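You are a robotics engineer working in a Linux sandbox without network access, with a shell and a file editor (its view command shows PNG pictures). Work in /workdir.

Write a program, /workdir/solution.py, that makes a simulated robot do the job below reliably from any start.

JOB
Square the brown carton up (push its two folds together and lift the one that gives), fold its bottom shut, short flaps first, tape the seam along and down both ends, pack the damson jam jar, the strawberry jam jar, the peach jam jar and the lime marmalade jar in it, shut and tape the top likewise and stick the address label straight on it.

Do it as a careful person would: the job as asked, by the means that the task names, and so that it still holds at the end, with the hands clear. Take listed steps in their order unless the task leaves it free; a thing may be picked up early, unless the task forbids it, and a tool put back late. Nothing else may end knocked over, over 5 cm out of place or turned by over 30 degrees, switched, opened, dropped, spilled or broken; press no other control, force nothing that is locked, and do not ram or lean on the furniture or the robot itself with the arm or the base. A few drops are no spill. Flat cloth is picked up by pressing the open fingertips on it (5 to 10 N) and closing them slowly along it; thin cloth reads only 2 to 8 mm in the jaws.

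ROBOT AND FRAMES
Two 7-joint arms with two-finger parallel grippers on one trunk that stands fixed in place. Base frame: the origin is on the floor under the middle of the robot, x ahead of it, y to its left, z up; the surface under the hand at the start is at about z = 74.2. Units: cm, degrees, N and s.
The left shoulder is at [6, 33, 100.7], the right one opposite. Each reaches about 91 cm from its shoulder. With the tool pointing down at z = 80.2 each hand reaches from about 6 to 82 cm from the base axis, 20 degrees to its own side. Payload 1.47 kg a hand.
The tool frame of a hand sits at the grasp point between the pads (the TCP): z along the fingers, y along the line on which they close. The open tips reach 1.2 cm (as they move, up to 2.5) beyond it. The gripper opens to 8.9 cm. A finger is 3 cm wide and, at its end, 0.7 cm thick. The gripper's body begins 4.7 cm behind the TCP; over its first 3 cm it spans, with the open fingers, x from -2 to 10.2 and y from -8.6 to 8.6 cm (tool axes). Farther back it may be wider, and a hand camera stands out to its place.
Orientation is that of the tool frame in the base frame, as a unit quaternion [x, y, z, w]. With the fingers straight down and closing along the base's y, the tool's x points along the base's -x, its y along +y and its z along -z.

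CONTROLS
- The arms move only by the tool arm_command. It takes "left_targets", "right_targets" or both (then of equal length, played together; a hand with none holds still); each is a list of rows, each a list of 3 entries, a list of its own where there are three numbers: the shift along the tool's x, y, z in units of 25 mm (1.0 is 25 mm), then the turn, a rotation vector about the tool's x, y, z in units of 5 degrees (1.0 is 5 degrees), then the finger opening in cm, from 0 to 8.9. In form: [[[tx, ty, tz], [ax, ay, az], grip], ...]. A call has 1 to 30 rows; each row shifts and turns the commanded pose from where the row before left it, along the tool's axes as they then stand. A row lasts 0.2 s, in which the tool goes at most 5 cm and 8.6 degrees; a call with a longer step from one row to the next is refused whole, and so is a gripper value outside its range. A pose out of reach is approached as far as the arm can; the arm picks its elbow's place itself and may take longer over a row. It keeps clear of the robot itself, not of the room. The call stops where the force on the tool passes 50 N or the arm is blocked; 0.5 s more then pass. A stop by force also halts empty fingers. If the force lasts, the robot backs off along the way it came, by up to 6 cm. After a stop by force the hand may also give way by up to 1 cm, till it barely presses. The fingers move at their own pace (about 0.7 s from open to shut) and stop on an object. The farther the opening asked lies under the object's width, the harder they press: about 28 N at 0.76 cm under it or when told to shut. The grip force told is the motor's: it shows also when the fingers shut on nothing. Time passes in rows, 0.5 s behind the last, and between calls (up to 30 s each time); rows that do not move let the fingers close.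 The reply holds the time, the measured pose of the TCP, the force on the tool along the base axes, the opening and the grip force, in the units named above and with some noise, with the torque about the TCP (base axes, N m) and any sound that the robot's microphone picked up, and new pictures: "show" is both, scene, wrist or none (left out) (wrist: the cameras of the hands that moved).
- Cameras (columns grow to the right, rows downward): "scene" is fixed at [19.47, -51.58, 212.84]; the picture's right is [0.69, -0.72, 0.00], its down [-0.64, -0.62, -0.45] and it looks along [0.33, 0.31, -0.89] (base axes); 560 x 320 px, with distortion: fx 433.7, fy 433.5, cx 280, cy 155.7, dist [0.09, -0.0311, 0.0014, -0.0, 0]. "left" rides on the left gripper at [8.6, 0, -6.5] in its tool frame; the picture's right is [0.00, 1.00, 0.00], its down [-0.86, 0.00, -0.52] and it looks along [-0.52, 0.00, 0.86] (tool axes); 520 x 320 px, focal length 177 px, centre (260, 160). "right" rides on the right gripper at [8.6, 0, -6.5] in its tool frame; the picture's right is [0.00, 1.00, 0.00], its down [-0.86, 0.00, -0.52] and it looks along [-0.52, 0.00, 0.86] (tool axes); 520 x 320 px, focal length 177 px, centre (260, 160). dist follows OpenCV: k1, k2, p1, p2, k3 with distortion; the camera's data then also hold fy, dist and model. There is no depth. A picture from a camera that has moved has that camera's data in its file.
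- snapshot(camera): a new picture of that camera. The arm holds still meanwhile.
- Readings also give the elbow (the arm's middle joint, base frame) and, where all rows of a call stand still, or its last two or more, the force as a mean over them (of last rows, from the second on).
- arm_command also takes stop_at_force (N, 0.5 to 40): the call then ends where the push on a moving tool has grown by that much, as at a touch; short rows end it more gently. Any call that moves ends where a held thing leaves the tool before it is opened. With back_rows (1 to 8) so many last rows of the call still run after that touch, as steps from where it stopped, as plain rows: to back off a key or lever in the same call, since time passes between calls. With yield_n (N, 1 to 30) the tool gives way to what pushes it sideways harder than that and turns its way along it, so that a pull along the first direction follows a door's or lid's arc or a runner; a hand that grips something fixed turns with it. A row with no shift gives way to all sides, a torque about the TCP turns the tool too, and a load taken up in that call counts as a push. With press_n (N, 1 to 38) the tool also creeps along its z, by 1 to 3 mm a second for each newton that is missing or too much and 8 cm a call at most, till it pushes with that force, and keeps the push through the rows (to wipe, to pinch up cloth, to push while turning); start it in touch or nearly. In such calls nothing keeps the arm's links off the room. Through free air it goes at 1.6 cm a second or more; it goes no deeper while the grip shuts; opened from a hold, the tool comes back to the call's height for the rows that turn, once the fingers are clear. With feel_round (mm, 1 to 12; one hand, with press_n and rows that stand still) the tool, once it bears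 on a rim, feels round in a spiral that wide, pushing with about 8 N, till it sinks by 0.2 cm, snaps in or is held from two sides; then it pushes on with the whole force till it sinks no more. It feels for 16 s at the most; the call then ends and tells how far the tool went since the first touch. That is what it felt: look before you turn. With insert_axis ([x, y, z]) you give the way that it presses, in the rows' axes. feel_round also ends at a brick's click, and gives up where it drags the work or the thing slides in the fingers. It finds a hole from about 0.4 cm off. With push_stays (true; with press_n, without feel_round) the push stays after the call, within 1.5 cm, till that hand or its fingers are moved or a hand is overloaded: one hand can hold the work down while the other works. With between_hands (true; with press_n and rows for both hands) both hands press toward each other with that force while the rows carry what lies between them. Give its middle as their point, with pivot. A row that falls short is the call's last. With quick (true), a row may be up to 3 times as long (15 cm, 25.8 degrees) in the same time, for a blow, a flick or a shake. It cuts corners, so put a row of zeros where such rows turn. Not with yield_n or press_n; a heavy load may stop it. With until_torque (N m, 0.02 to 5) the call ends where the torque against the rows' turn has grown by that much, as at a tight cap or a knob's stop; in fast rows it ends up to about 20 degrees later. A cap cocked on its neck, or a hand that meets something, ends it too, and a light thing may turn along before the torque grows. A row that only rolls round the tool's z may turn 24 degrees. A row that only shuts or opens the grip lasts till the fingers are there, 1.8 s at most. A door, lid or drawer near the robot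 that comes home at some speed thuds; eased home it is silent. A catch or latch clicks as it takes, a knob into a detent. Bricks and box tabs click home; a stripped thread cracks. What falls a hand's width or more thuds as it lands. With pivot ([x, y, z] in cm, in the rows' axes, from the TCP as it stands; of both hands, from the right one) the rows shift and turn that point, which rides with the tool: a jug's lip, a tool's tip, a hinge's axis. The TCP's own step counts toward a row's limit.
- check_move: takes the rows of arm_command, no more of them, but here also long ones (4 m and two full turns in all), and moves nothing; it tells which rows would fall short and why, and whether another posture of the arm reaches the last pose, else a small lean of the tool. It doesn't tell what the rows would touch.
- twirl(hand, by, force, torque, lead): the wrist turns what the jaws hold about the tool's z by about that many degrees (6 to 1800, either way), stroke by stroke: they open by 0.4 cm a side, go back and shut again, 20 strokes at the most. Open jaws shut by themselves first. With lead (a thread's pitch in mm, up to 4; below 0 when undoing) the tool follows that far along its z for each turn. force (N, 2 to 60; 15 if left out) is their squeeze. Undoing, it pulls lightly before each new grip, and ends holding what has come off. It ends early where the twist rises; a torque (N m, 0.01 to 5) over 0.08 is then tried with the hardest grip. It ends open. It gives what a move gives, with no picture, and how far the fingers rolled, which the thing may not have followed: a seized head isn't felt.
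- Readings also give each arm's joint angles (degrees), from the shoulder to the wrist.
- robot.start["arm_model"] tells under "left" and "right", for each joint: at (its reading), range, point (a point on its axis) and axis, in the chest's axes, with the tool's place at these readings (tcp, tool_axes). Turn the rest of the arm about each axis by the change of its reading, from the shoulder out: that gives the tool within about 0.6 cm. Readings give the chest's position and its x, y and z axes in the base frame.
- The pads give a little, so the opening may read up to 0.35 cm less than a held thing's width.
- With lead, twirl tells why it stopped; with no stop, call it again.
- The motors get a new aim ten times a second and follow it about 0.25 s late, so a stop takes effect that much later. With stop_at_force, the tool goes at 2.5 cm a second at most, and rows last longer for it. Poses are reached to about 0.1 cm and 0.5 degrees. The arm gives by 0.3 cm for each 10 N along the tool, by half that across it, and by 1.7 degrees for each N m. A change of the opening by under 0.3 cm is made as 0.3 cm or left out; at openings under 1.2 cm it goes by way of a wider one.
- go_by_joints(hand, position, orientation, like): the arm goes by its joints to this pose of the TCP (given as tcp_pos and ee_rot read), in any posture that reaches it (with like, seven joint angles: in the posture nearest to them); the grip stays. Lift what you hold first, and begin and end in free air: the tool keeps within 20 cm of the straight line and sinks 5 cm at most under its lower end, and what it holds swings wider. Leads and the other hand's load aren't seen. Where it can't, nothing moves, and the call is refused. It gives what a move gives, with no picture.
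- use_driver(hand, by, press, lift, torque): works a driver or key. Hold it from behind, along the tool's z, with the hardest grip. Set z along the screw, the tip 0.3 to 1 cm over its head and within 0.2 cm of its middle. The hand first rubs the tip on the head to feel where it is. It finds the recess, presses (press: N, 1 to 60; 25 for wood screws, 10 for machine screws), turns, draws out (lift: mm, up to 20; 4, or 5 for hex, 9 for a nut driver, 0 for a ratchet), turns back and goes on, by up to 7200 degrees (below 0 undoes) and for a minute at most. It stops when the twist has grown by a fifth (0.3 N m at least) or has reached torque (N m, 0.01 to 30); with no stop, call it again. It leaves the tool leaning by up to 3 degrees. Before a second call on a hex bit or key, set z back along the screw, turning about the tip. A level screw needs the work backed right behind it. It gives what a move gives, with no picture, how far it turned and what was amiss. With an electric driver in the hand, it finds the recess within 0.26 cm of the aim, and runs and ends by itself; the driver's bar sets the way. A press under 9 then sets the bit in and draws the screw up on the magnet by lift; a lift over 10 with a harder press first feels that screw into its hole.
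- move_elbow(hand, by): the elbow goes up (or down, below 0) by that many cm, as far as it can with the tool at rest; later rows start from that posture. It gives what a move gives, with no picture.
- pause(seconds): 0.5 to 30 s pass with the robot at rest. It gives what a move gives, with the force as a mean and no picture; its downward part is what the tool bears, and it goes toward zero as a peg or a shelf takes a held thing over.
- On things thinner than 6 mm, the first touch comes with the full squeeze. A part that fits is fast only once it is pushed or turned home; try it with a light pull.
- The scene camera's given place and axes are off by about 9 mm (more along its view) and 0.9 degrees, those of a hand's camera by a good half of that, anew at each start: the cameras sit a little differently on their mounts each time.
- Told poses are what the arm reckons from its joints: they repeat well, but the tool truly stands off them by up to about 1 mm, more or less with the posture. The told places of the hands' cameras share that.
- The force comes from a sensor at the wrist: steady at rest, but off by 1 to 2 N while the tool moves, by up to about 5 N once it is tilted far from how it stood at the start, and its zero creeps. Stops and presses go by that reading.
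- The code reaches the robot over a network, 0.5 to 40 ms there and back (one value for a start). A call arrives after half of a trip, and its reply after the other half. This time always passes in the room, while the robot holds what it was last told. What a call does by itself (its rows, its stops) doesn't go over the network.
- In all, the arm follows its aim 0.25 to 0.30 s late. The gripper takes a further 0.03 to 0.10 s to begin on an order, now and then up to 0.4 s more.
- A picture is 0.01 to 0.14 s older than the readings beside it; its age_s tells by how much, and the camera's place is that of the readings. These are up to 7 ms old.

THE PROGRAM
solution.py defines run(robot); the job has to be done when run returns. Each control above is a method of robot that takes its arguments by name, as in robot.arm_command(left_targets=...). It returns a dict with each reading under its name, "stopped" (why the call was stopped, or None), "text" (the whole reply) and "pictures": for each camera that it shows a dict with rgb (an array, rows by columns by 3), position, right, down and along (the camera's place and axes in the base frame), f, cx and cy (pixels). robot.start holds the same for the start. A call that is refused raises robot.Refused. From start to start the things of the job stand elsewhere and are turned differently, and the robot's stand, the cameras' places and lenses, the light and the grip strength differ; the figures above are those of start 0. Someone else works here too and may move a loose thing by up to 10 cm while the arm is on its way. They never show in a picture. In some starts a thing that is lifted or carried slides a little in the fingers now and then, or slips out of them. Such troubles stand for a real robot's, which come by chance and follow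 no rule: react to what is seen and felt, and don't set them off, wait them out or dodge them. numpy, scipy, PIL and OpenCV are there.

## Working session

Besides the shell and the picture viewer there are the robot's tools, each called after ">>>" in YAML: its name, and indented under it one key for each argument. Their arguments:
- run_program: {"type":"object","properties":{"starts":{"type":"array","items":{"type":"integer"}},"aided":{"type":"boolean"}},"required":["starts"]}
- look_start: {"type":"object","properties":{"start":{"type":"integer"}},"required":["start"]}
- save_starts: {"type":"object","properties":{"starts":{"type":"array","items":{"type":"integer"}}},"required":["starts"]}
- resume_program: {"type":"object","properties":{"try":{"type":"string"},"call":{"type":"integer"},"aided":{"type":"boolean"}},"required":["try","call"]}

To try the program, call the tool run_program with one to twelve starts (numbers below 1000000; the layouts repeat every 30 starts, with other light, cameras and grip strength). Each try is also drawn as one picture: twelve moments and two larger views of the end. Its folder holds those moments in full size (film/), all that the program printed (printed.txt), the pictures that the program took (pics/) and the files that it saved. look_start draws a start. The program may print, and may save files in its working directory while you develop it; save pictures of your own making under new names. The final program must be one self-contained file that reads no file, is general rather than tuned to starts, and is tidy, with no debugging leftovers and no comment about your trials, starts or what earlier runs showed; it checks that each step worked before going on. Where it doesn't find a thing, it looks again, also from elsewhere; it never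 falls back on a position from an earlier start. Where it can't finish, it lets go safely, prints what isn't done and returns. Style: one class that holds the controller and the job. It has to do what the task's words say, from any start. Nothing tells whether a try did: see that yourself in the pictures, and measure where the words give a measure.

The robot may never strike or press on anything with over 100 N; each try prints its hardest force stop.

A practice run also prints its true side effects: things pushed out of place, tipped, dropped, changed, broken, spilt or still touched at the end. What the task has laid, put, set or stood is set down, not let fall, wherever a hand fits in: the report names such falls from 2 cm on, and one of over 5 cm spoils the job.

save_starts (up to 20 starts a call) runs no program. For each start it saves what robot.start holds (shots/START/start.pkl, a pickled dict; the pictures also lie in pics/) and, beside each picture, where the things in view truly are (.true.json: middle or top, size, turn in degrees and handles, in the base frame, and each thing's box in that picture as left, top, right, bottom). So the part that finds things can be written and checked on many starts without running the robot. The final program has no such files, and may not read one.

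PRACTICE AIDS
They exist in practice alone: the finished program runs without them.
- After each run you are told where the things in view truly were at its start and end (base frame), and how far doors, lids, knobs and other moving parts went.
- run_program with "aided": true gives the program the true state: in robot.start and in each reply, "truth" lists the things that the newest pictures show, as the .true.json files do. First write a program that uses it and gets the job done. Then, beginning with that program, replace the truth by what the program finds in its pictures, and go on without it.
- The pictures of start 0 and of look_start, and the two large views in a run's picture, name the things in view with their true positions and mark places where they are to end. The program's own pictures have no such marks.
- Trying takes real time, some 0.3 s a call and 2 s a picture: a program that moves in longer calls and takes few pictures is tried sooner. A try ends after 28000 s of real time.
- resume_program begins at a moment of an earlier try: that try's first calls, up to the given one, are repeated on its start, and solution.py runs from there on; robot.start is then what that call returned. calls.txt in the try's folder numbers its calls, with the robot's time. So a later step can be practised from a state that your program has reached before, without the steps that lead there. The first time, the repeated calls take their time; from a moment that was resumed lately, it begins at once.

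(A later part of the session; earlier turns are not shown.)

```bash
cd /workdir && ls dev && wc -l dev/p*.py && cat dev/p0_head.py dev/p0_shapes.py
```

```text
b.sh
cal.py
cardbench.py
cardfit.py
colours.py
core.py
dbg.py
dry.py
dryjob.py
ed.py
fitik.py
flap.py
goj.py
gun.py
ikfit.py
ikscan.py
j.py
jarbench.py
jumps.py
kin.py
kv.py
l.sh
lidbench.py
m.sh
mats.pkl
mont.py
old
p0_head.py
p0_shapes.py
p1_motion.py
p2_vision.py
p3_box.py
p4_tape.py
p5_jars.py
p6_label.py
p7_run.py
r.sh
refit.py
s.sh
shots.py
study.py
study2.py
study3.py
study4.py
study5.py
study6.py
study7.py
study8.py
study9.py
t.sh
truth.py
vis.py
x1.py
x2.py
x3.py
  136 dev/p0_head.py
  167 dev/p0_shapes.py
  189 dev/p1_motion.py
  295 dev/p2_vision.py
  352 dev/p3_box.py
  164 dev/p4_tape.py
  113 dev/p5_jars.py
  107 dev/p6_label.py
   99 dev/p7_run.py
 1622 total
"""Square up a flat carton, tape its bottom, pack four jars, tape its top and stick the label on.

Units are cm, degrees and N in the robot's base frame. A pose is (TCP position, tool axes, finger opening).
The carton's frame: u runs along its length from its left end to its right end, v across it away from the
robot; s, t and h are distances along u, v and upward from the middle of its walls.
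"""
import functools
import itertools
import re

import cv2
import numpy as np
from scipy.ndimage import binary_fill_holes
from scipy.optimize import least_squares
from scipy.spatial.transform import Rotation

X, Y, Z = np.eye(3)
HANDS = ('left', 'right')
SIDE = {'left': 1, 'right': -1}

# The robot.
SHOULDER = {'left': np.array([6, 33, 100.7]), 'right': np.array([6, -33, 100.7])}
CAMERA_PLACE, CAMERA_TILT = np.array([8.6, 0, -6.5]), -31
WRIST_LENGTH = 24.7
ARM_GIVE, WRIST_GIVE = 0.05, 2.8e-4  # cm for each N, and radians for each N cm
DOWN = np.diag([1.0, -1.0, -1.0])  # fingers down, camera on the far side
REST = {'left': np.array([38.0, 36, 112]), 'right': np.array([46.0, -36, 114])}
ELBOW_UP = [0, -10, 0, 110, 0, 80, 0]
ELBOW_FOR_TAPING = [-32, 10, 3, 100, 0, 60, -30]
WRIST_ROLLED = [-15, 3, 20, 105, 38, 25, 88]
WRIST_STRAIGHT = {'pinching': [-5, 20, 42, 118, 0, -5, -20], 'pressing': [45, 35, 3, 92, 45, -5, -50]}
ELBOW_WIDE = {'left': [-30, 70, 75, 120, 0, -40, -65], 'right': [-75, 65, 70, 130, 0, -5, -75]}

# The carton. Heights are from the middle of its walls.
HALF_LENGTH, HALF_WIDTH, FLAP, CARD = 10.0, 7.0, 7.0, 0.38
SHORT_HINGE, LONG_HINGE, LID = 4.2, 4.58, 4.96
FLAT_HALF_LENGTH = 17.2
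ROLL = -70  # how far from upright the hands are rolled when they begin a quarter turn of the carton
MAT_TOP = 74.2
MIDDLE_HEIGHT = {'flat': 0.55, 'lying': 7.38, 'on flaps': 11.58, 'upright': 4.96}

# The tape gun, from the middle of its outline: along it toward the roller, and across it toward the roll.
GUN_GRIP, GUN_ROLLER, GUN_ROLL = np.array([-5.2, -1.74, 0.25]), np.array([14.1, -5.0, 0]), np.array([4.1, 0.95, 0])
GUN_HEIGHT, GUN_LEAN, GUN_SAG, ROLLER_RADIUS, EDGE_RADIUS = 76.9, 42, 46.5, 1.2, 1.55
ROLLER_AT_WALL = HALF_LENGTH + CARD + ROLLER_RADIUS

JARS = ('damson jam jar', 'strawberry jam jar', 'peach jam jar', 'lime marmalade jar')
JAR_RADIUS, LID_RADIUS, JAR_HEIGHT, JAR_GRIP_HEIGHT, TABLE_TOP = 2.5, 2.0, 6.2, 4.7, 74.0
JAR_SLOTS = ((-3.9, 2.9, 22), (3.9, 2.9, 22), (-3.9, -2.9, 0), (3.9, -2.9, 0))  # s, t, and the hand's tilt

# The label: how far its stripe is from its near end, how deep it is gripped, and by what angle it droops from the fingers.
LABEL_HALF_SIZE, LABEL_HEIGHT, LABEL_STRIPE, LABEL_GRIP, LABEL_DROOP = np.array([5.7, 4.6, 0]), 81.5, 4.5, 1.5, 6
MAT_HALF_SIZE = np.array([16, 22, 0])

GOOD_FIT = 0.88

# Ranges of hue, each with a least saturation, chroma and brightness.
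COLOURS = {'card': [(12, 52, 0, 0.115, 0), (28, 70, 0, 0.08, 0.93)], 'mat': [(122, 190, 0.2, 0, 0.12)],
           'red': [(-15, 15, 0.45, 0.1, 0), (-20, 8, 0.2, 0, 0.9)],
           'damson jam jar': [(255, 335, 0.33, 0, 0.12), (255, 335, 0.2, 0, 0.65)],
           'strawberry jam jar': [(-15, 10, 0.36, 0, 0.12), (-15, 8, 0.2, 0, 0.75)],
           'peach jam jar': [(11, 33, 0.55, 0.3, 0), (11, 27, 0.25, 0, 0.93), (27, 42, 0.5, 0, 0.93)],
           'lime marmalade jar': [(58, 120, 0.33, 0, 0.28), (70, 130, 0.14, 0, 0.6)]}


def sin(degrees):
    return np.sin(np.radians(degrees))


def cos(degrees):
    return np.cos(np.radians(degrees))


def unit(vector):
    return np.asarray(vector, float) / np.linalg.norm(vector)


def heading(degrees):
    return np.array([cos(degrees), sin(degrees), 0.0])


def bearing(vector):
    return np.degrees(np.arctan2(vector[1], vector[0]))


def turned(axis, degrees):
    return cv2.Rodrigues(unit(axis) * np.radians(degrees))[0]


def turn_vector(matrix):
    return np.degrees(cv2.Rodrigues(matrix)[0].ravel())


def tool_axes(fingers, camera):
    """Tool axes with the fingers along one direction and the camera's side toward another."""
    z = unit(fingers)
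    x = unit(camera - z * (camera @ z))
    return np.column_stack([x, np.cross(z, x), z])


def leaning(toward, tilt, camera):
    """Tool axes with the fingers down and the wrist leaning toward a level direction."""
    return tool_axes(-sin(tilt) * unit(toward) - cos(tilt) * Z, camera)


def finger_reach(opening):
    """How far the fingertips stand beyond the TCP."""
    return 1.2 + 1.3 * np.sqrt(max(0.0, 1 - (opening / 8.9) ** 2.2))


def by_tips(tips, axes, opening=0.0):
    return tips - finger_reach(opening) * axes[:, 2], axes, opening


def moved(pose, shift):
    return (pose[0] + shift, *pose[1:])


def swing_and_twist(hand, axes):
    """Tool axes as a swing of the fingers from straight down and a twist about them, within the wrist's range."""
    across = np.cross(-Z, axes[:, 2])
    size = np.linalg.norm(across)
    swing = across / size * np.arctan2(size, -axes[2, 2]) if size > 1e-9 else np.zeros(3)
    rest = DOWN @ cv2.Rodrigues(swing)[0].T @ axes
    twist = bearing(rest[:, 0])
    return swing, twist + 360 * SIDE[hand] * (twist * SIDE[hand] < -172)


def reach_left_over(hand, pose):
    """How much farther the arm could stretch at this pose."""
    arm = pose[0] - WRIST_LENGTH * pose[1][:, 2] - SHOULDER[hand]
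    along = unit(arm) @ pose[1][:, 2]
    return np.sqrt(64.9 ** 2 - (7.6 * along) ** 2) + 7.6 * np.sqrt(1 - along ** 2) - np.linalg.norm(arm)



# A solid is a set of points that stands for its convex hull, and a shape is a list of solids.

def block(middle, half, axes=np.eye(3)):
    return middle + (np.array(list(itertools.product((-1, 1), repeat=3))) * half) @ axes.T


def drum(middle, radius, half_height):
    return np.array([middle + radius * heading(a) + z * Z for a in range(0, 360, 10) for z in (-half_height, half_height)])


def placed(shape, place, axes):
    return [place + solid @ axes.T for solid in shape]


def carton_shape(stance, skew, leans):
    """The carton about its middle, with its end walls `skew` out of square.

    `leans` tells, for its bottom and its top, how far the short flaps, the near and the far long flap lean in.
    """
    if stance == 'flat':
        return [block(-0.1 * Z, [FLAT_HALF_LENGTH, LONG_HINGE + FLAP, 0.45])]
    shape = []
    for out, apart, half, hinge, which in ((X, HALF_LENGTH, HALF_WIDTH, SHORT_HINGE, 0), (-X, HALF_LENGTH, HALF_WIDTH, SHORT_HINGE, 0),
                                           (-Y, HALF_WIDTH, HALF_LENGTH, LONG_HINGE, 1), (Y, HALF_WIDTH, HALF_LENGTH, LONG_HINGE, 2)):
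        along = np.cross(Z, out)
        shape.append(block((apart + CARD / 2) * out, [half + CARD, CARD / 2, LONG_HINGE], np.column_stack([along, out, Z])))
        for end, lean in zip((-Z, Z), leans[:, which]):
            flap, face = cos(lean) * end - sin(lean) * out, sin(lean) * end + cos(lean) * out
            shape.append(block(apart * out + hinge * end + FLAP / 2 * flap + CARD / 2 * face, [half, CARD / 2, FLAP / 2],
                               np.column_stack([along, face, flap])))
    turn = turned(X, {'upright': 0, 'lying': 90, 'on flaps': 180}[stance])
    return placed(shape, np.zeros(3), turn @ np.column_stack([X, sin(skew) * X + cos(skew) * Y, Z]))


def gun_shape():
    """The red parts of the tape gun: the core of its roll and its handle."""
    return [drum(GUN_ROLL + 2.6 * Z, 3.7, 0.05), block([-9.2, GUN_GRIP[1], GUN_GRIP[2]], [6.1, 1.05, 1.4])]


def hand_shape(opening):
    """The two fingers, their links, and then the rest of the hand."""
    return ([block([0, side * (opening / 2 + 0.8), finger_reach(opening) - 3], [1.9, 1.3, 3.5]) for side in (-1, 1)]
            + [block([0, side * (opening / 4 + 4), -4.5], [2.2, 2.6, 2.2]) for side in (-1, 1)]
            + [block([0, 0, -16], [5, 6, 11.5]), block([8, 0, -7.5], [3, 5, 2.5])])


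def hand_outline(opening):
    """Points on the outside of a hand and its wrist."""
    tip, links = finger_reach(opening), 5 + 3.6 * opening / 8.9
    parts = [((-1.5, 1.5), (opening / 2 + 0.7,), (tip,)), ((-1.5, 1.5), (opening / 2 + 1.2,), tip - np.arange(1.5, 6, 1.5)),
             ((-1.8, 1.8), (links,), (-4.3, -6)), ((-2.3, 2.3), (0, 2.6, 5.2), (-4.7,)), ((-6,), (2,), (-9, -12)),
             ((-3.8, 0, 3.8), (0, 4), (-9, -12, -15)), ((7, 10.2), (0, 2.3, 4.5), (-5.5, -9)),
             ((-4.8, 0, 4.8), (0, 4.5), (-18, -21, -24, -27))]
    return np.array([(x, side * y, z) for part in parts for x, y, z in itertools.product(*part) for side in (-1, 1)])


def project(view, points):
    local = (points - view['place']) @ view['axes']
    return view['centre'] + view['f'] * local[..., :2] / np.maximum(local[..., 2:], 0.5)


def rays(view, pixels):
    return np.insert((pixels - view['centre']) / view['f'], 2, 1, axis=-1) @ view['axes'].T


def on_level(view, pixels, height):
    """Where the rays through some pixels meet a level plane."""
    along = rays(view, pixels)
    return view['place'] + along * (height - view['place'][2]) / np.minimum(along[..., 2:], -1e-3)


def drawn(view, shape):
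    """How much of each pixel a shape covers."""
    rows, columns = view['hsv'].shape[:2]
    canvas = np.zeros((2 * rows, 2 * columns), np.uint8)
    for solid in shape:
        if ((solid - view['place']) @ view['axes'][:, 2]).max() > 1:
            cv2.fillConvexPoly(canvas, cv2.convexHull(np.int32(32 * project(view, solid) - 8)), 255, shift=4)
    return cv2.resize(canvas, (columns, rows), interpolation=cv2.INTER_AREA).astype(np.float32) / 255


def coloured(view, colour):
    hue, saturation, value = cv2.split(view['hsv'])
    return np.any([((hue - first) % 360 < last - first) & (saturation >= palest) & (saturation * value >= chroma) & (value > least)
                   for first, last, palest, chroma, least in COLOURS[colour]], axis=0)


def colourless(view):
    return (view['hsv'][..., 1] < 0.24) & (view['hsv'][..., 2] > 0.12)


def grown(mask, pixels):
    return cv2.dilate(mask.astype(np.uint8), np.ones((2 * pixels + 1,) * 2, np.uint8)) > 0


def patches(mask, least):
    """The pixels of each connected patch of a mask, the largest first."""
    _, labels, stats, _ = cv2.connectedComponentsWithStats(grown(~grown(~mask, 1), 1).astype(np.uint8))
    order = [index for index in 1 + np.argsort(-stats[1:, 4]) if stats[index, 4] >= least]
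    return [np.argwhere(labels == index)[:, ::-1] + 0.5 for index in order]


def corrected(view, error):
    """A view with its camera shifted along, and turned about, its own axes."""
    return {**view, 'place': view['place'] + view['axes'] @ error[:3],
            'axes': view['axes'] @ cv2.Rodrigues(np.radians(error[3:]))[0]}


def mount_errors(views):
    """How the hands' cameras must sit on their mounts for the rays to the same spots in different views to meet."""
    def gaps(one, other, pixels, other_pixels):
        base = unit(other['place'] - one['place'])
        a, b = (along / np.linalg.norm(along, axis=1, keepdims=True) for along in (rays(one, pixels), rays(other, other_pixels)))
        across_a, across_b = np.cross(base, a), np.cross(base, b)
        return one['f'] * (across_a * b).sum(1) / np.sqrt((across_a ** 2 + across_b ** 2).sum(1))

    def misfit(errors):
        true = [corrected(view, errors[:6] if view['hand'] == 'left' else errors[6:]) for view in views]
        return np.concatenate([gaps(true[i], true[j], a, b) for i, j, a, b in pairs] + [0.5 * errors])

    finder, pairs = cv2.SIFT_create(contrastThreshold=0.01, enable_precise_upscale=True), []
    spots = [finder.detectAndCompute(np.uint8(255 * view['rgb'].mean(2)), np.uint8(view['clear'])) for view in views]
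    for i, j in itertools.combinations(range(len(views)), 2):
        alike = [spots[i][0][best.queryIdx].pt + spots[j][0][best.trainIdx].pt
                 for best, second in cv2.BFMatcher().knnMatch(spots[i][1], spots[j][1], k=2)
                 if best.distance < 0.75 * second.distance]
        if len(alike) >= 8 and np.linalg.norm(views[i]['place'] - views[j]['place']) > 5:
            a, b = np.hsplit(np.array(alike) + 0.5, 2)
            near = abs(gaps(views[i], views[j], a, b)) < 8
            pairs.append((i, j, a[near], b[near]))
    errors = np.zeros(12)
    for scale in (2, 0.3):
        errors = least_squares(misfit, errors, loss='cauchy', f_scale=scale).x
    return {'left': errors[:6], 'right': errors[6:]}


def fit(targets, model, guess, spread, blurs=(12, 5, 2)):
    """The values with which a model's outlines lie best on what pictures show, and how well they agree (0 to 1).

    A target is (pixels that show the thing, pixels that count); the model gives a drawing for each target.
    `spread` says how far the values may be from the guess, in cm or degrees.
    """
    def misfit(values, blur):
        parts = [cv2.resize((drawing - seen) * counts, None, fx=1.5 / blur, fy=1.5 / blur, interpolation=cv2.INTER_AREA)
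                 for drawing, (seen, counts) in zip(model(values), targets)]
        parts = [cv2.GaussianBlur(part, (0, 0), 1.5).ravel() for part in parts]
        return np.r_[np.concatenate(parts) * np.sqrt(blur), (values - guess) / spread]

    best = np.array(guess, float)
    for blur in blurs:
        steps = np.eye(len(best)) * 0.2 * np.sqrt(blur)
        for _ in range(6):
            slopes = np.column_stack([(misfit(best + step, blur) - misfit(best - step, blur)) / (2 * step.max())
                                      for step in steps])
            change = np.linalg.lstsq(slopes, -misfit(best, blur), rcond=None)[0]
            best += change
            if np.abs(change).max() < 0.02 * blur:
                break
    both = either = 0
    for drawing, (seen, counts) in zip(model(best), targets):
        inside = drawing > 0.5
        near = grown(inside, 1 + int(0.1 * np.sqrt(inside.sum()))) & counts
        both += (inside & seen & counts).sum()
        either += max(((inside | seen) & near).sum(), 0.4 * inside.sum(), 30)
    return best, both / either
```

```bash
cd /workdir && cat dev/p1_motion.py
```

```text
class Trouble(Exception):
    """A step did not work."""


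class Refusal(Trouble):
    """The robot refused a call."""


class Slipped(Trouble):
    """What a hand carried has left it."""


class CartonPacker:
    def __init__(self, robot):
        self.robot = robot
        self.reading = dict(robot.start)
        self.aim = {hand: (*self.pose(hand), 0.0 if self.reading[hand + '_finger_force'] > 10
                           else min(8.9, self.opening(hand))) for hand in HANDS}
        self.camera_error = self.white = None
        self.held = self.mat = self.label = self.gun = self.gun_home = self.roller = self.gun_axes = None
        self.middle, self.u, self.v, self.skew, self.leans = np.zeros(3), -Y, X, 0, np.zeros((2, 3))
        self.stance, self.possible_stances = 'flat', set()
        self.label_in_hand = self.label_laid = False
        self.jars, self.lifted, self.packed, self.sounds = {}, set(), {}, ''

    # ---------------------------------------------------------------- readings and motion

    def call(self, control, **arguments):
        try:
            reply = getattr(self.robot, control)(**arguments)
        except self.robot.Refused as refusal:
            raise Refusal(f'the robot refused a move ({refusal})') from None
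        self.reading.update(reply)
        self.sounds += reply.get('heard') or ''
        return reply

    def pose(self, hand):
        return (np.array(self.reading[hand + '_tcp_pos'], float),
                Rotation.from_quat(self.reading[hand + '_ee_rot']).as_matrix())

    def opening(self, hand):
        return self.reading[hand + '_gripper_width']

    def force(self, hand):
        return np.array(self.reading[hand + '_contact_force'], float)

    def tips(self, hand):
        position, axes = self.pose(hand)
        return position + finger_reach(min(8.9, self.opening(hand))) * axes[:, 2]

    def path(self, ways, step, turn, rows, on):
        """The poses, row by row, that take each hand through its waypoints."""
        paths = {hand: [self.aim[hand] if on else (*self.pose(hand), self.aim[hand][2])] for hand in ways}
        for index in range(max(map(len, ways.values()))):
            legs, count = {}, rows
            for hand, way in ways.items():
                start, given = paths[hand][-1], (*way[min(index, len(way) - 1)], None, None)
                end = [old if new is None else new for old, new in zip(start, given)]
                (swing0, twist0), (swing1, twist1) = (swing_and_twist(hand, pose[1]) for pose in (start, end))
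                degrees = np.degrees(np.linalg.norm(swing1 - swing0)) + abs(twist1 - twist0)
                if degrees < 40:
                    degrees = 1.05 * np.linalg.norm(turn_vector(start[1].T @ end[1]))
                count = max(count, int(np.ceil(max(np.linalg.norm(end[0] - start[0]) / step, degrees / turn))))
                legs[hand] = np.r_[start[0], swing0, twist0], np.r_[end[0], swing1, twist1], end[2]
            for hand, (first, last, opening) in legs.items():
                for row in np.linspace(first, last, count + 1)[1:]:
                    paths[hand].append((row[:3], cv2.Rodrigues(row[3:6])[0] @ DOWN @ turned(Z, row[6]), opening))
        return paths

    @staticmethod
    def rows_of(path):
        return [[(axes.T @ (end - start) / 2.5).tolist(), (turn_vector(axes.T @ end_axes) / 5).tolist(), float(opening)]
                for (start, axes, _), (end, end_axes, opening) in zip(path, path[1:])]

    def move(self, left=None, right=None, step=4.5, turn=8.4, rows=1, hold=0, on=False, must=True, **options):
        """Take the hands through poses; a part left out or None stays. Tells whether they got there untouched.

        The way starts from the measured pose, or with `on` from the last aim, which keeps a push as it is.
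        Without `must`, it is no trouble if a hand stops short.
        """
        ways = {hand: way if isinstance(way, list) else [way]
                for hand, way in zip(HANDS, (left, right)) if way is not None}
        paths = {hand: path + path[-1:] * hold for hand, path in self.path(ways, step, turn, rows, on).items()}
        while min(map(len, paths.values())) > 1:
            parts = {hand: path[:31] for hand, path in paths.items()}
            reply = self.call('arm_command', **{hand + '_targets': self.rows_of(part) for hand, part in parts.items()},
                              **options)
            stop, short = reply['stopped'] or '', 'out of reach' in reply['text']
            self.aim.update({hand: part[-1] for hand, part in parts.items()})
            for hand in HANDS if stop else parts if short or 'press_n' in options else ():
                self.aim[hand] = (*self.pose(hand), self.aim[hand][2])
            self.check_hold()
            if 'left the tool' in stop:
                row = int(re.search(r'row (\d+)', stop).group(1))
                paths = self.path({hand: path[row:] for hand, path in paths.items()}, step, turn, 1, False)
            elif stop or short:
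                self.need(not (must and short), 'a hand could not reach its place')
                self.need(not must or 'stop_at_force' in options, 'a hand met something in its way')
                return False
            else:
                paths = {hand: path[30:] for hand, path in paths.items()}
        return True

    def shift(self, hand, by, **options):
        start = self.aim[hand] if options.get('on') else self.pose(hand)
        return self.move(**{hand: (start[0] + by,)}, **options)

    def grip(self, hand, opening):
        self.move(**{hand: (None, None, opening)}, on=True)
        return self.opening(hand)

    def bear(self, hand, push, free, travel=2.0):
        """Feel ahead till the hand pushes with a force and nothing sideways, by the reading `free` of no touch."""
        start, size = self.aim[hand][0], np.linalg.norm(push)
        for _ in range(14):
            felt, fingers = free - self.force(hand), self.aim[hand][1][:, 2]
            missing = push - felt
            if np.linalg.norm(missing) < max(1.0, 0.15 * size):
                return True
            if np.linalg.norm(self.pose(hand)[0] - start) > travel:
                break
            step = 0.06 * missing - 0.035 * fingers * (fingers @ missing)
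            if felt @ push < size:
                step = 0.4 * push / size
            self.shift(hand, step / max(1, np.linalg.norm(step) / 0.7), step=0.5, hold=1, on=True, must=False)
        return felt @ push > 0.6 * size ** 2

    @staticmethod
    def raised(hand, pose, height):
        """A pose brought to a height, and drawn toward the shoulder as far as the arm's length asks."""
        pose = (np.r_[pose[0][:2], height], *pose[1:])
        while reach_left_over(hand, pose) < 2.5:
            pose = moved(pose, unit((SHOULDER[hand] - pose[0]) * [1, 1, 0]))
        return pose

    def rise(self, hand, height):
        if self.pose(hand)[0][2] < height - 1:
            self.move(**{hand: self.raised(hand, self.pose(hand), height)}, must=False)

    def tool_at(self, hand, angles):
        """Where the tool would be with the arm's joints at these angles."""
        model = self.robot.start['arm_model'][hand]
        position, axes = np.array(model['tcp']), np.transpose(model['tool_axes'])
        for at, point, axis, angle in list(zip(model['at'], model['point'], model['axis'], angles))[::-1]:
            turn = turned(axis, angle - at)
            position, axes = point + turn @ (position - point), turn @ axes
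        return position + self.reading['chest position'], axes

    def bend_toward(self, hand, like):
        """Lead the tool along the way that it would go if all joints turned evenly to some angles, but not low."""
        for parts in range(5, 0, -1):
            now = np.array(self.reading[hand + '_joint angles'])
            way = [self.tool_at(hand, angles) for angles in np.linspace(now, now + (like - now) / parts, 4)[1:]]
            self.move(**{hand: [(np.r_[position[:2], max(position[2], 105)], axes) for position, axes in way]}, must=False)

    def go(self, hand, pose, like):
        """Take a hand through free air to a pose, in the arm's posture that is nearest to some joint angles."""
        self.rise(hand, 107)
        try:
            reply = self.call('go_by_joints', hand=hand, position=pose[0].tolist(), like=list(like),
                              orientation=Rotation.from_matrix(pose[1]).as_quat().tolist())
        except Refusal:
            self.bend_toward(hand, like)
            self.move(**{hand: pose[:2]})
        else:
            self.aim[hand] = (*self.pose(hand), self.aim[hand][2])
            self.check_hold()
            self.need(not reply['stopped'], 'a hand met something in its way')

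    def carries(self, hand):
        return self.held[1] if self.held and self.held[0] == hand else None

    def check_hold(self):
        """Notice when the fingers have shut on nothing, although they should carry a thing."""
        if self.held and self.opening(self.held[0]) < 1:
            name, self.held = self.held[1], None
            raise Slipped(f'the {name} slipped out of the fingers')

    def rest(self, hand):
        self.go(hand, (REST[hand], DOWN), ELBOW_UP)

    def need(self, condition, trouble):
        if not condition:
            raise Trouble(trouble)

    def mark(self, tag, *values):
        pass
```

```bash
cd /workdir && cat dev/p2_vision.py
```

```text
    # ---------------------------------------------------------------- seeing

    def view(self, hand, picture=None):
        """A hand camera's picture with its true place, and with the pixels that no hand or arm hides."""
        picture = picture or self.call('snapshot', camera=hand)['pictures'][hand]
        rgb = cv2.GaussianBlur(picture['rgb'].astype(np.float32) / 255, (0, 0), 0.7)
        view = corrected({'hand': hand, 'rgb': rgb, 'hsv': cv2.cvtColor(rgb * self.white[hand], cv2.COLOR_RGB2HSV), 'f': picture['f'],
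                          'place': np.array(picture['position']), 'centre': np.array([picture['cx'], picture['cy']]),
                          'axes': np.column_stack([picture[axis] for axis in ('right', 'down', 'along')])},
                         self.camera_error[hand])
        other = HANDS[hand == 'left']
        position, axes = self.pose(other)
        forearm = np.vstack([block(joint, 6) for joint in (position - WRIST_LENGTH * axes[:, 2],
                                                           np.array(self.reading[other + '_elbow']))])
        hidden = (placed(hand_shape(min(8.9, self.opening(hand)))[:4], *self.pose(hand))
                  + placed(hand_shape(min(8.9, self.opening(other))), position, axes) + [forearm])
        if self.carries(hand) in JARS:
            hidden += placed([drum(1.5 * Z, 3.2, 4)], *self.pose(hand))
        return {**view, 'clear': drawn(view, hidden) == 0}

    @staticmethod
    def camera_at(hand, target, offset, down=-X):
        """The pose of an open hand whose camera sees a target well clear of the fingers, from as near an offset as it can."""
        place = target + offset
        while True:
            axes = tool_axes(target - place, down) @ turned(Y, 15 + CAMERA_TILT) @ turned(Z, 180)
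            pose = place - axes @ CAMERA_PLACE, axes, 8.9
            spare = reach_left_over(hand, pose)
            if 2.5 < spare < 42:
                return pose
            place = place + unit(SHOULDER[hand] + 10 * Z - place) * (1 if spare < 20 else -1)

    def look(self, hand, target, offset, down=-X):
        self.move(**{hand: self.camera_at(hand, target, offset, down)[:2 if self.carries(hand) else 3]})
        return self.view(hand)

    def survey(self):
        """Look over the table from several places: find the mat and the jars, and calibrate the hands' cameras."""
        self.camera_error = {hand: np.zeros(6) for hand in HANDS}
        self.white = {hand: np.ones(3, np.float32) for hand in HANDS}
        views = [self.view(hand, self.robot.start['pictures'][hand]) for hand in HANDS]
        for hand in HANDS:
            self.rest(hand)
        for target in ([62, -22, MAT_TOP], [55, -40, MAT_TOP], [55, 0, MAT_TOP]):
            views.append(self.look('right', np.array(target), [-3, 0, 48]))
            self.mat = self.fit_mat(views[-1])
            if self.mat is not None:
                break
        self.need(self.mat is not None, 'the packing mat is not to be seen')
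        overview, targets = len(views) - 1, {'left': self.mat + 33 * Y, 'right': self.mat - 17 * Y}
        for offset, twist in (((-5, 4, 29), 60), ((-24, 5, 27), -5), ((-7, 0, 40), -10)):
            for hand, target in targets.items():
                self.go(hand, self.camera_at(hand, target, np.multiply(offset, [1, SIDE[hand], 1]),
                                             -heading(SIDE[hand] * twist)), ELBOW_UP)
            views += [self.view(hand) for hand in HANDS]
        views = self.calibrated(views)
        self.mat = self.fit_mat(views[overview])
        self.mark('mat', self.mat)
        self.set_carton(self.mat, -Y, 'flat')
        self.gun = self.fit_gun(views[-1])
        for view in views[-4::2]:
            self.label = self.fit_label(view, LABEL_HEIGHT) or self.label
            self.note_jars(view)
        for hand in HANDS:
            self.rest(hand)

    def calibrated(self, views):
        """Set the cameras' errors and tints from the first views, and give these views as they truly are."""
        self.camera_error = mount_errors(views)
        self.mark('calibrated', *self.camera_error.values())
        for view in views[-2:]:
            table = view['clear'] & (drawn(view, [block(self.mat, [16, 45, 0])]) > 0) & colourless(view)
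            tint = np.median(view['rgb'][table & (view['hsv'][..., 2] < 0.95)], axis=0)
            self.white[view['hand']] = tint.mean() / tint
        return [{**corrected(view, self.camera_error[view['hand']]),
                 'hsv': cv2.cvtColor(view['rgb'] * self.white[view['hand']], cv2.COLOR_RGB2HSV)} for view in views]

    @staticmethod
    def fit_mat(view):
        """The middle of the green mat; or None."""
        green = [on_level(view, patch, MAT_TOP) for patch in patches(coloured(view, 'mat'), 300)]
        if not green or len(green[0]) < 1000:
            return None
        points = np.vstack([part for part in green if np.linalg.norm(part.mean(0) - green[0].mean(0)) < 45])
        covered = grown(coloured(view, 'card') | coloured(view, 'red'), 2)
        values, _ = fit([(coloured(view, 'mat'), view['clear'] & ~covered)],
                        lambda values: [drawn(view, [block(np.r_[values, MAT_TOP], MAT_HALF_SIZE)])],
                        np.percentile(points[:, :2], [0.5, 99.5], axis=0).mean(0), [5, 5])
        return np.r_[values, MAT_TOP]

    def on_table(self, point):
        return abs(point[0] - self.mat[0]) < 19 and -45 < point[1] - self.mat[1] < 56

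    def near_mat(self, point):
        return abs(point[0] - self.mat[0]) < 18 and abs(point[1] - self.mat[1]) < 28

    def card_in(self, view):
        """The pixels that show card, and those that tell whether they do."""
        card = grown(~grown(~coloured(view, 'card'), 1), 1)
        card = ~grown(~grown(card, 3), 3)
        counts = view['clear'] & (card | ~binary_fill_holes(card))
        if self.gun:
            counts = counts & (drawn(view, placed([drum(GUN_ROLL, 6, 3)], self.gun[0], turned(Z, self.gun[1]))) == 0)
        return card, counts

    def free_end(self, stance):
        """Whether it is the bottom (0) or the top (1) whose flaps can be handled."""
        return int(stance == 'upright' or (stance == 'lying' and self.leans[0].min() > 70))

    def fit_carton(self, views, stance, any_flaps):
        """How well the carton, standing so, fits some pictures, and then its middle, direction, skew and free flaps' leans."""
        def outline(values):
            leans = self.leans.copy()
            leans[self.free_end(stance)] = np.clip(values[4:], -110, 90)
            shape = placed(carton_shape(stance, values[3], leans), np.r_[values[:2], height], turned(Z, values[2]))
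            return [drawn(view, shape) for view in views]

        height, targets = MAT_TOP + MIDDLE_HEIGHT[stance], [self.card_in(view) for view in views]
        may_skew = stance in ('flat', 'on flaps') and self.leans[0].min() < 30
        places = [np.r_[self.middle[:2], bearing(self.u)]]
        for patch in patches(np.all(targets[0], axis=0), 1500)[:3]:
            points = on_level(views[0], patch, height + (0 if stance == 'flat' else LID))
            place, size, angle = cv2.minAreaRect(points[:, :2].astype(np.float32))
            turn = (angle + 90 * (size[1] > size[0]) - bearing(self.u) + 90) % 180 - 90
            if self.near_mat(place):
                places += [np.r_[place, bearing(self.u) + more] for more in (turn, 0)]
        flaps = self.leans[self.free_end(stance)]
        guesses = [flaps] + [[flaps[0], 0, 0], [flaps[0], 45, 45]] * any_flaps
        spread = np.r_[9, 9, 30, 10 if may_skew else 0.3, [0.1 + 40 * any_flaps] * 3]
        best = 0, stance, None
        for place in places:
            for guess in guesses:
                values, agreement = fit(targets, outline, np.r_[place, 0, guess], spread)
                self.mark('carton fit', stance, values, agreement)
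                if agreement > best[0] and self.near_mat(values):
                    best = agreement, stance, values
            if best[0] > GOOD_FIT:
                break
        return best

    def find_carton(self, beside_left=False, any_flaps=False):
        """Look where the carton is, in which of the stances that it may have, and on request how its flaps lean.

        From above alone, leaning flaps look like a shift of the carton; so they are looked at from its end too.
        """
        for aside in (0, 0, 8 * Z - 6 * X, 8 * Z - 10 * Y):
            offset = {'flat': -2 * X + 32 * Z, 'lying': -17 * X + 27 * Z, 'on flaps': -3 * X + 35 * Z,
                      'upright': -1 * X + 41 * Z}[self.stance]
            offset, down = (8 * self.u - 4 * self.v + 28 * Z, -self.v) if beside_left else (offset, -X)
            views = [self.look('right', self.middle, offset + aside, down)]
            if any_flaps:
                views.append(self.look('left', self.middle + 3 * Z, 20 * Z - 28 * self.u + aside, -self.u))
                self.rest('left')
            agreement, stance, values = max((self.fit_carton(views, stance, any_flaps) for stance in self.possible_stances),
                                            key=lambda one: one[0])
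            if agreement > GOOD_FIT - 0.03 * any_flaps:
                before = self.middle
                self.set_carton(values, heading(values[2]), stance)
                if np.linalg.norm(self.middle - before) < 6:
                    self.skew, self.possible_stances = values[3], {stance}
                    if any_flaps:
                        self.free_flaps()[:] = 90 if min(values[5:]) > 70 else np.clip(values[4:], -110, 90)
                    return views[0]
        self.need(False, 'the carton is not to be seen as it should stand')

    def fit_gun(self, view):
        """The middle and the direction of the tape gun where it lies; or None."""
        def outline(values):
            return [drawn(view, placed(gun_shape(), np.r_[values[:2], GUN_HEIGHT], turned(Z, values[2])))]

        red = coloured(view, 'red')
        parts = [on_level(view, patch, GUN_HEIGHT + 2).mean(0) for patch in patches(red & view['clear'], 150)[:5]]
        found = []
        for core, handle in itertools.permutations(parts, 2):
            if 8 < np.linalg.norm(core - handle) < 16 and self.on_table(core):
                yaw = bearing(core - handle) - 11
                guess = np.r_[(core - turned(Z, yaw) @ GUN_ROLL)[:2], yaw]
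                found.append(fit([(red, view['clear'])], outline, guess, [3, 3, 20], (5, 2)))
        values, agreement = max(found, key=lambda one: one[1], default=(None, 0))
        self.mark('gun fit', values, agreement)
        return (np.r_[values[:2], GUN_HEIGHT], values[2]) if agreement > 0.7 else None

    def find_gun(self):
        place = self.gun[0] if self.gun else self.mat - 32 * Y
        for offset in ([-6, 0, 32], [-6, 0, 32], [-10, 0, 45], [-10, 15, 45], [-10, -15, 45]):
            found = self.fit_gun(self.look('right', place, offset))
            if found and np.linalg.norm(found[0] - place) < 6:
                self.gun = found
                return
            place = found[0] if found else place
        self.need(False, 'the tape gun is not to be seen')

    def find_gun_in_hand(self):
        """Look how the gun hangs between the fingers, and so where its roller is. Tells whether it is well held."""
        view, (position, axes) = self.view('right'), self.pose('right')

        def in_hand(sag, along, deeper):
            turn = turned(Y, -sag) @ DOWN
            return turn @ ([along, 0, deeper] - GUN_GRIP), turn

        def outline(values):
            return [drawn(view, placed(placed(gun_shape()[:1], *in_hand(*values)), position, axes))]

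        counts = view['clear'] & ~grown(drawn(view, placed(placed(gun_shape()[1:], *in_hand(GUN_SAG, 0, 0)), position, axes)) > 0, 8)
        values, agreement = fit([(coloured(view, 'red'), counts)], outline, [GUN_SAG, 0, 0], [10, 2, 0.3])
        self.mark('gun in hand', values, agreement)
        place, turn = in_hand(*values)
        self.gun_axes, self.roller = turn @ DOWN, place + turn @ GUN_ROLLER
        return agreement > 0.8 and abs(values[0] - GUN_SAG) < 10 and abs(values[1]) < 2.5

    def fit_jar(self, view, name):
        """The middle of a jar that stands upright on the table, in full view but for the label's overhang; or None."""
        def outline(values):
            """The lid has the jar's colour, and the glass under it may have."""
            lid = drum(np.r_[values, TABLE_TOP + JAR_HEIGHT - 0.5], LID_RADIUS, 0.5)
            jar = drum(np.r_[values, TABLE_TOP + JAR_HEIGHT / 2], LID_RADIUS, JAR_HEIGHT / 2)
            return [np.maximum(drawn(view, [lid]), drawn(view, [jar]) * (0.3 + 0.5 * seen))]

        seen, counts, found = coloured(view, name), view['clear'], []
        hidden = ~np.pad(counts[1:-1, 1:-1], 1)
        if self.label:
            counts = counts & (drawn(view, [block(self.label[0], LABEL_HALF_SIZE + 0.2, turned(Z, self.label[1]))]) == 0)
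        for patch in patches(seen & counts, 60)[:6]:
            guess = on_level(view, patch, TABLE_TOP + 0.8 * JAR_HEIGHT).mean(0)
            at_carton = all(abs([self.u, self.v] @ (guess - self.middle)) < [HALF_LENGTH + 2, HALF_WIDTH + 2])
            if self.on_table(guess) and not at_carton and not (self.gun and np.linalg.norm(guess - self.gun[0]) < 16):
                values, agreement = fit([(seen, counts)], outline, guess[:2], [2, 2], (5, 2))
                inside = outline(values)[0] > 0.5
                if (inside & hidden).sum() < 0.01 * inside.sum():
                    found.append((agreement * grown(inside, 3)[tuple(np.int32(patch).T[::-1])].mean(), values))
        agreement, values = max(found, key=lambda one: one[0], default=(0, None))
        self.mark('fit ' + name, values, agreement)
        return np.r_[values, TABLE_TOP + JAR_HEIGHT / 2] if agreement > 0.7 else None

    def note_jars(self, view):
        for name in JARS:
            place = None if name in self.packed else self.fit_jar(view, name)
            if place is not None:
                self.jars[name] = place

    def jar_in_carton(self, view, name):
        """Where in the carton (s, t) a disc as large as a lid shows a jar's colour more vividly than all round it; or None."""
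        grid = np.stack(np.meshgrid(np.arange(-55, 56), np.arange(-40, 41)), axis=-1) / 5
        pixels = np.float32(project(view, self.at(grid[..., :1], grid[..., 1:], JAR_HEIGHT - SHORT_HINGE)) - 0.5)
        chroma = np.float32(coloured(view, name) * view['clear'] * view['hsv'][..., 1] * view['hsv'][..., 2])
        radius = np.linalg.norm(grid[25:-25, 40:-40], axis=-1)
        disc, ring = (cv2.filter2D(cv2.remap(chroma, pixels, None, cv2.INTER_LINEAR), -1, area / area.sum())
                      for area in (radius < LID_RADIUS - 0.3, (radius > LID_RADIUS + 0.3) & (radius < 3)))
        contrast = (disc - ring) / (disc + 0.1) * (abs(grid) < [HALF_LENGTH - 2, HALF_WIDTH - 2]).all(-1)
        self.mark('lid ' + name, grid.reshape(-1, 2)[contrast.argmax()], contrast.max())
        return grid.reshape(-1, 2)[contrast.argmax()] if contrast.max() > 0.35 else None

    def look_into_carton(self, any_flaps=False):
        """Find the open carton, and note where in it the jars are."""
        view = self.find_carton(any_flaps=any_flaps)
        found = {name: self.jar_in_carton(view, name) for name in self.lifted if not self.held or name != self.held[1]}
        self.packed = {name: place for name, place in found.items() if place is not None}
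        self.jars = {name: place for name, place in self.jars.items() if name not in self.packed}

    @staticmethod
    def stripes(view, height):
        """The middle and the crosswise direction of each red patch on a level that could be the label's stripe."""
        found = []
        for patch in patches(grown(coloured(view, 'red'), 2), 80)[:8]:
            points = on_level(view, patch, height)[:, :2]
            variances, directions = np.linalg.eigh(np.cov(points.T))
            width, length = np.sqrt(12 * np.abs(variances))
            if 5 < length < 11 and width < 3.5:
                found.append(np.r_[points.mean(0), (bearing(directions[:, 0]) + 90) % 180 - 90])
        return found

    def fit_label(self, view, height):
        """The middle and the direction of the label, lying level; or None."""
        def outline(values):
            return [drawn(view, [block(np.r_[values[:2], height], LABEL_HALF_SIZE, turned(Z, values[2]))])]

        found, value = [], view['hsv'][..., 2]
        for guess in filter(self.on_table, self.stripes(view, height)):
            paper = colourless(view) & (value > 0.62 * np.percentile(value[outline(guess)[0] > 0], 80))
            printed = drawn(view, [block(np.r_[guess[:2], height], LABEL_HALF_SIZE - [1.2, 0.8, 0], turned(Z, guess[2]))])
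            found.append(fit([(paper | (printed > 0), view['clear'])], outline, guess, [1.5, 1.5, 6], (3, 1.5)))
        values, agreement = max(found, key=lambda one: one[1], default=(None, 0))
        self.mark('label fit', values, agreement)
        return (np.r_[values[:2], height], values[2]) if agreement > 0.7 else None

    def shows_tape(self, view, stations):
        """Whether the carton's colour is much deeper at each of these places (s, h) on the seam than beside it."""
        def depth(s, t, h):
            column, row = project(view, self.at(s, t, h))
            return cv2.getRectSubPix(view['hsv'][..., 1], (3, 3), (column, row)).mean()

        more = [min(depth(s, t, h) for t in (-0.5, 0.5)) - min(depth(s, t, h) for t in (-5.2, 5.2)) for s, h in stations]
        self.mark('tape', np.array(more))
        return min(more) > 0.08
```

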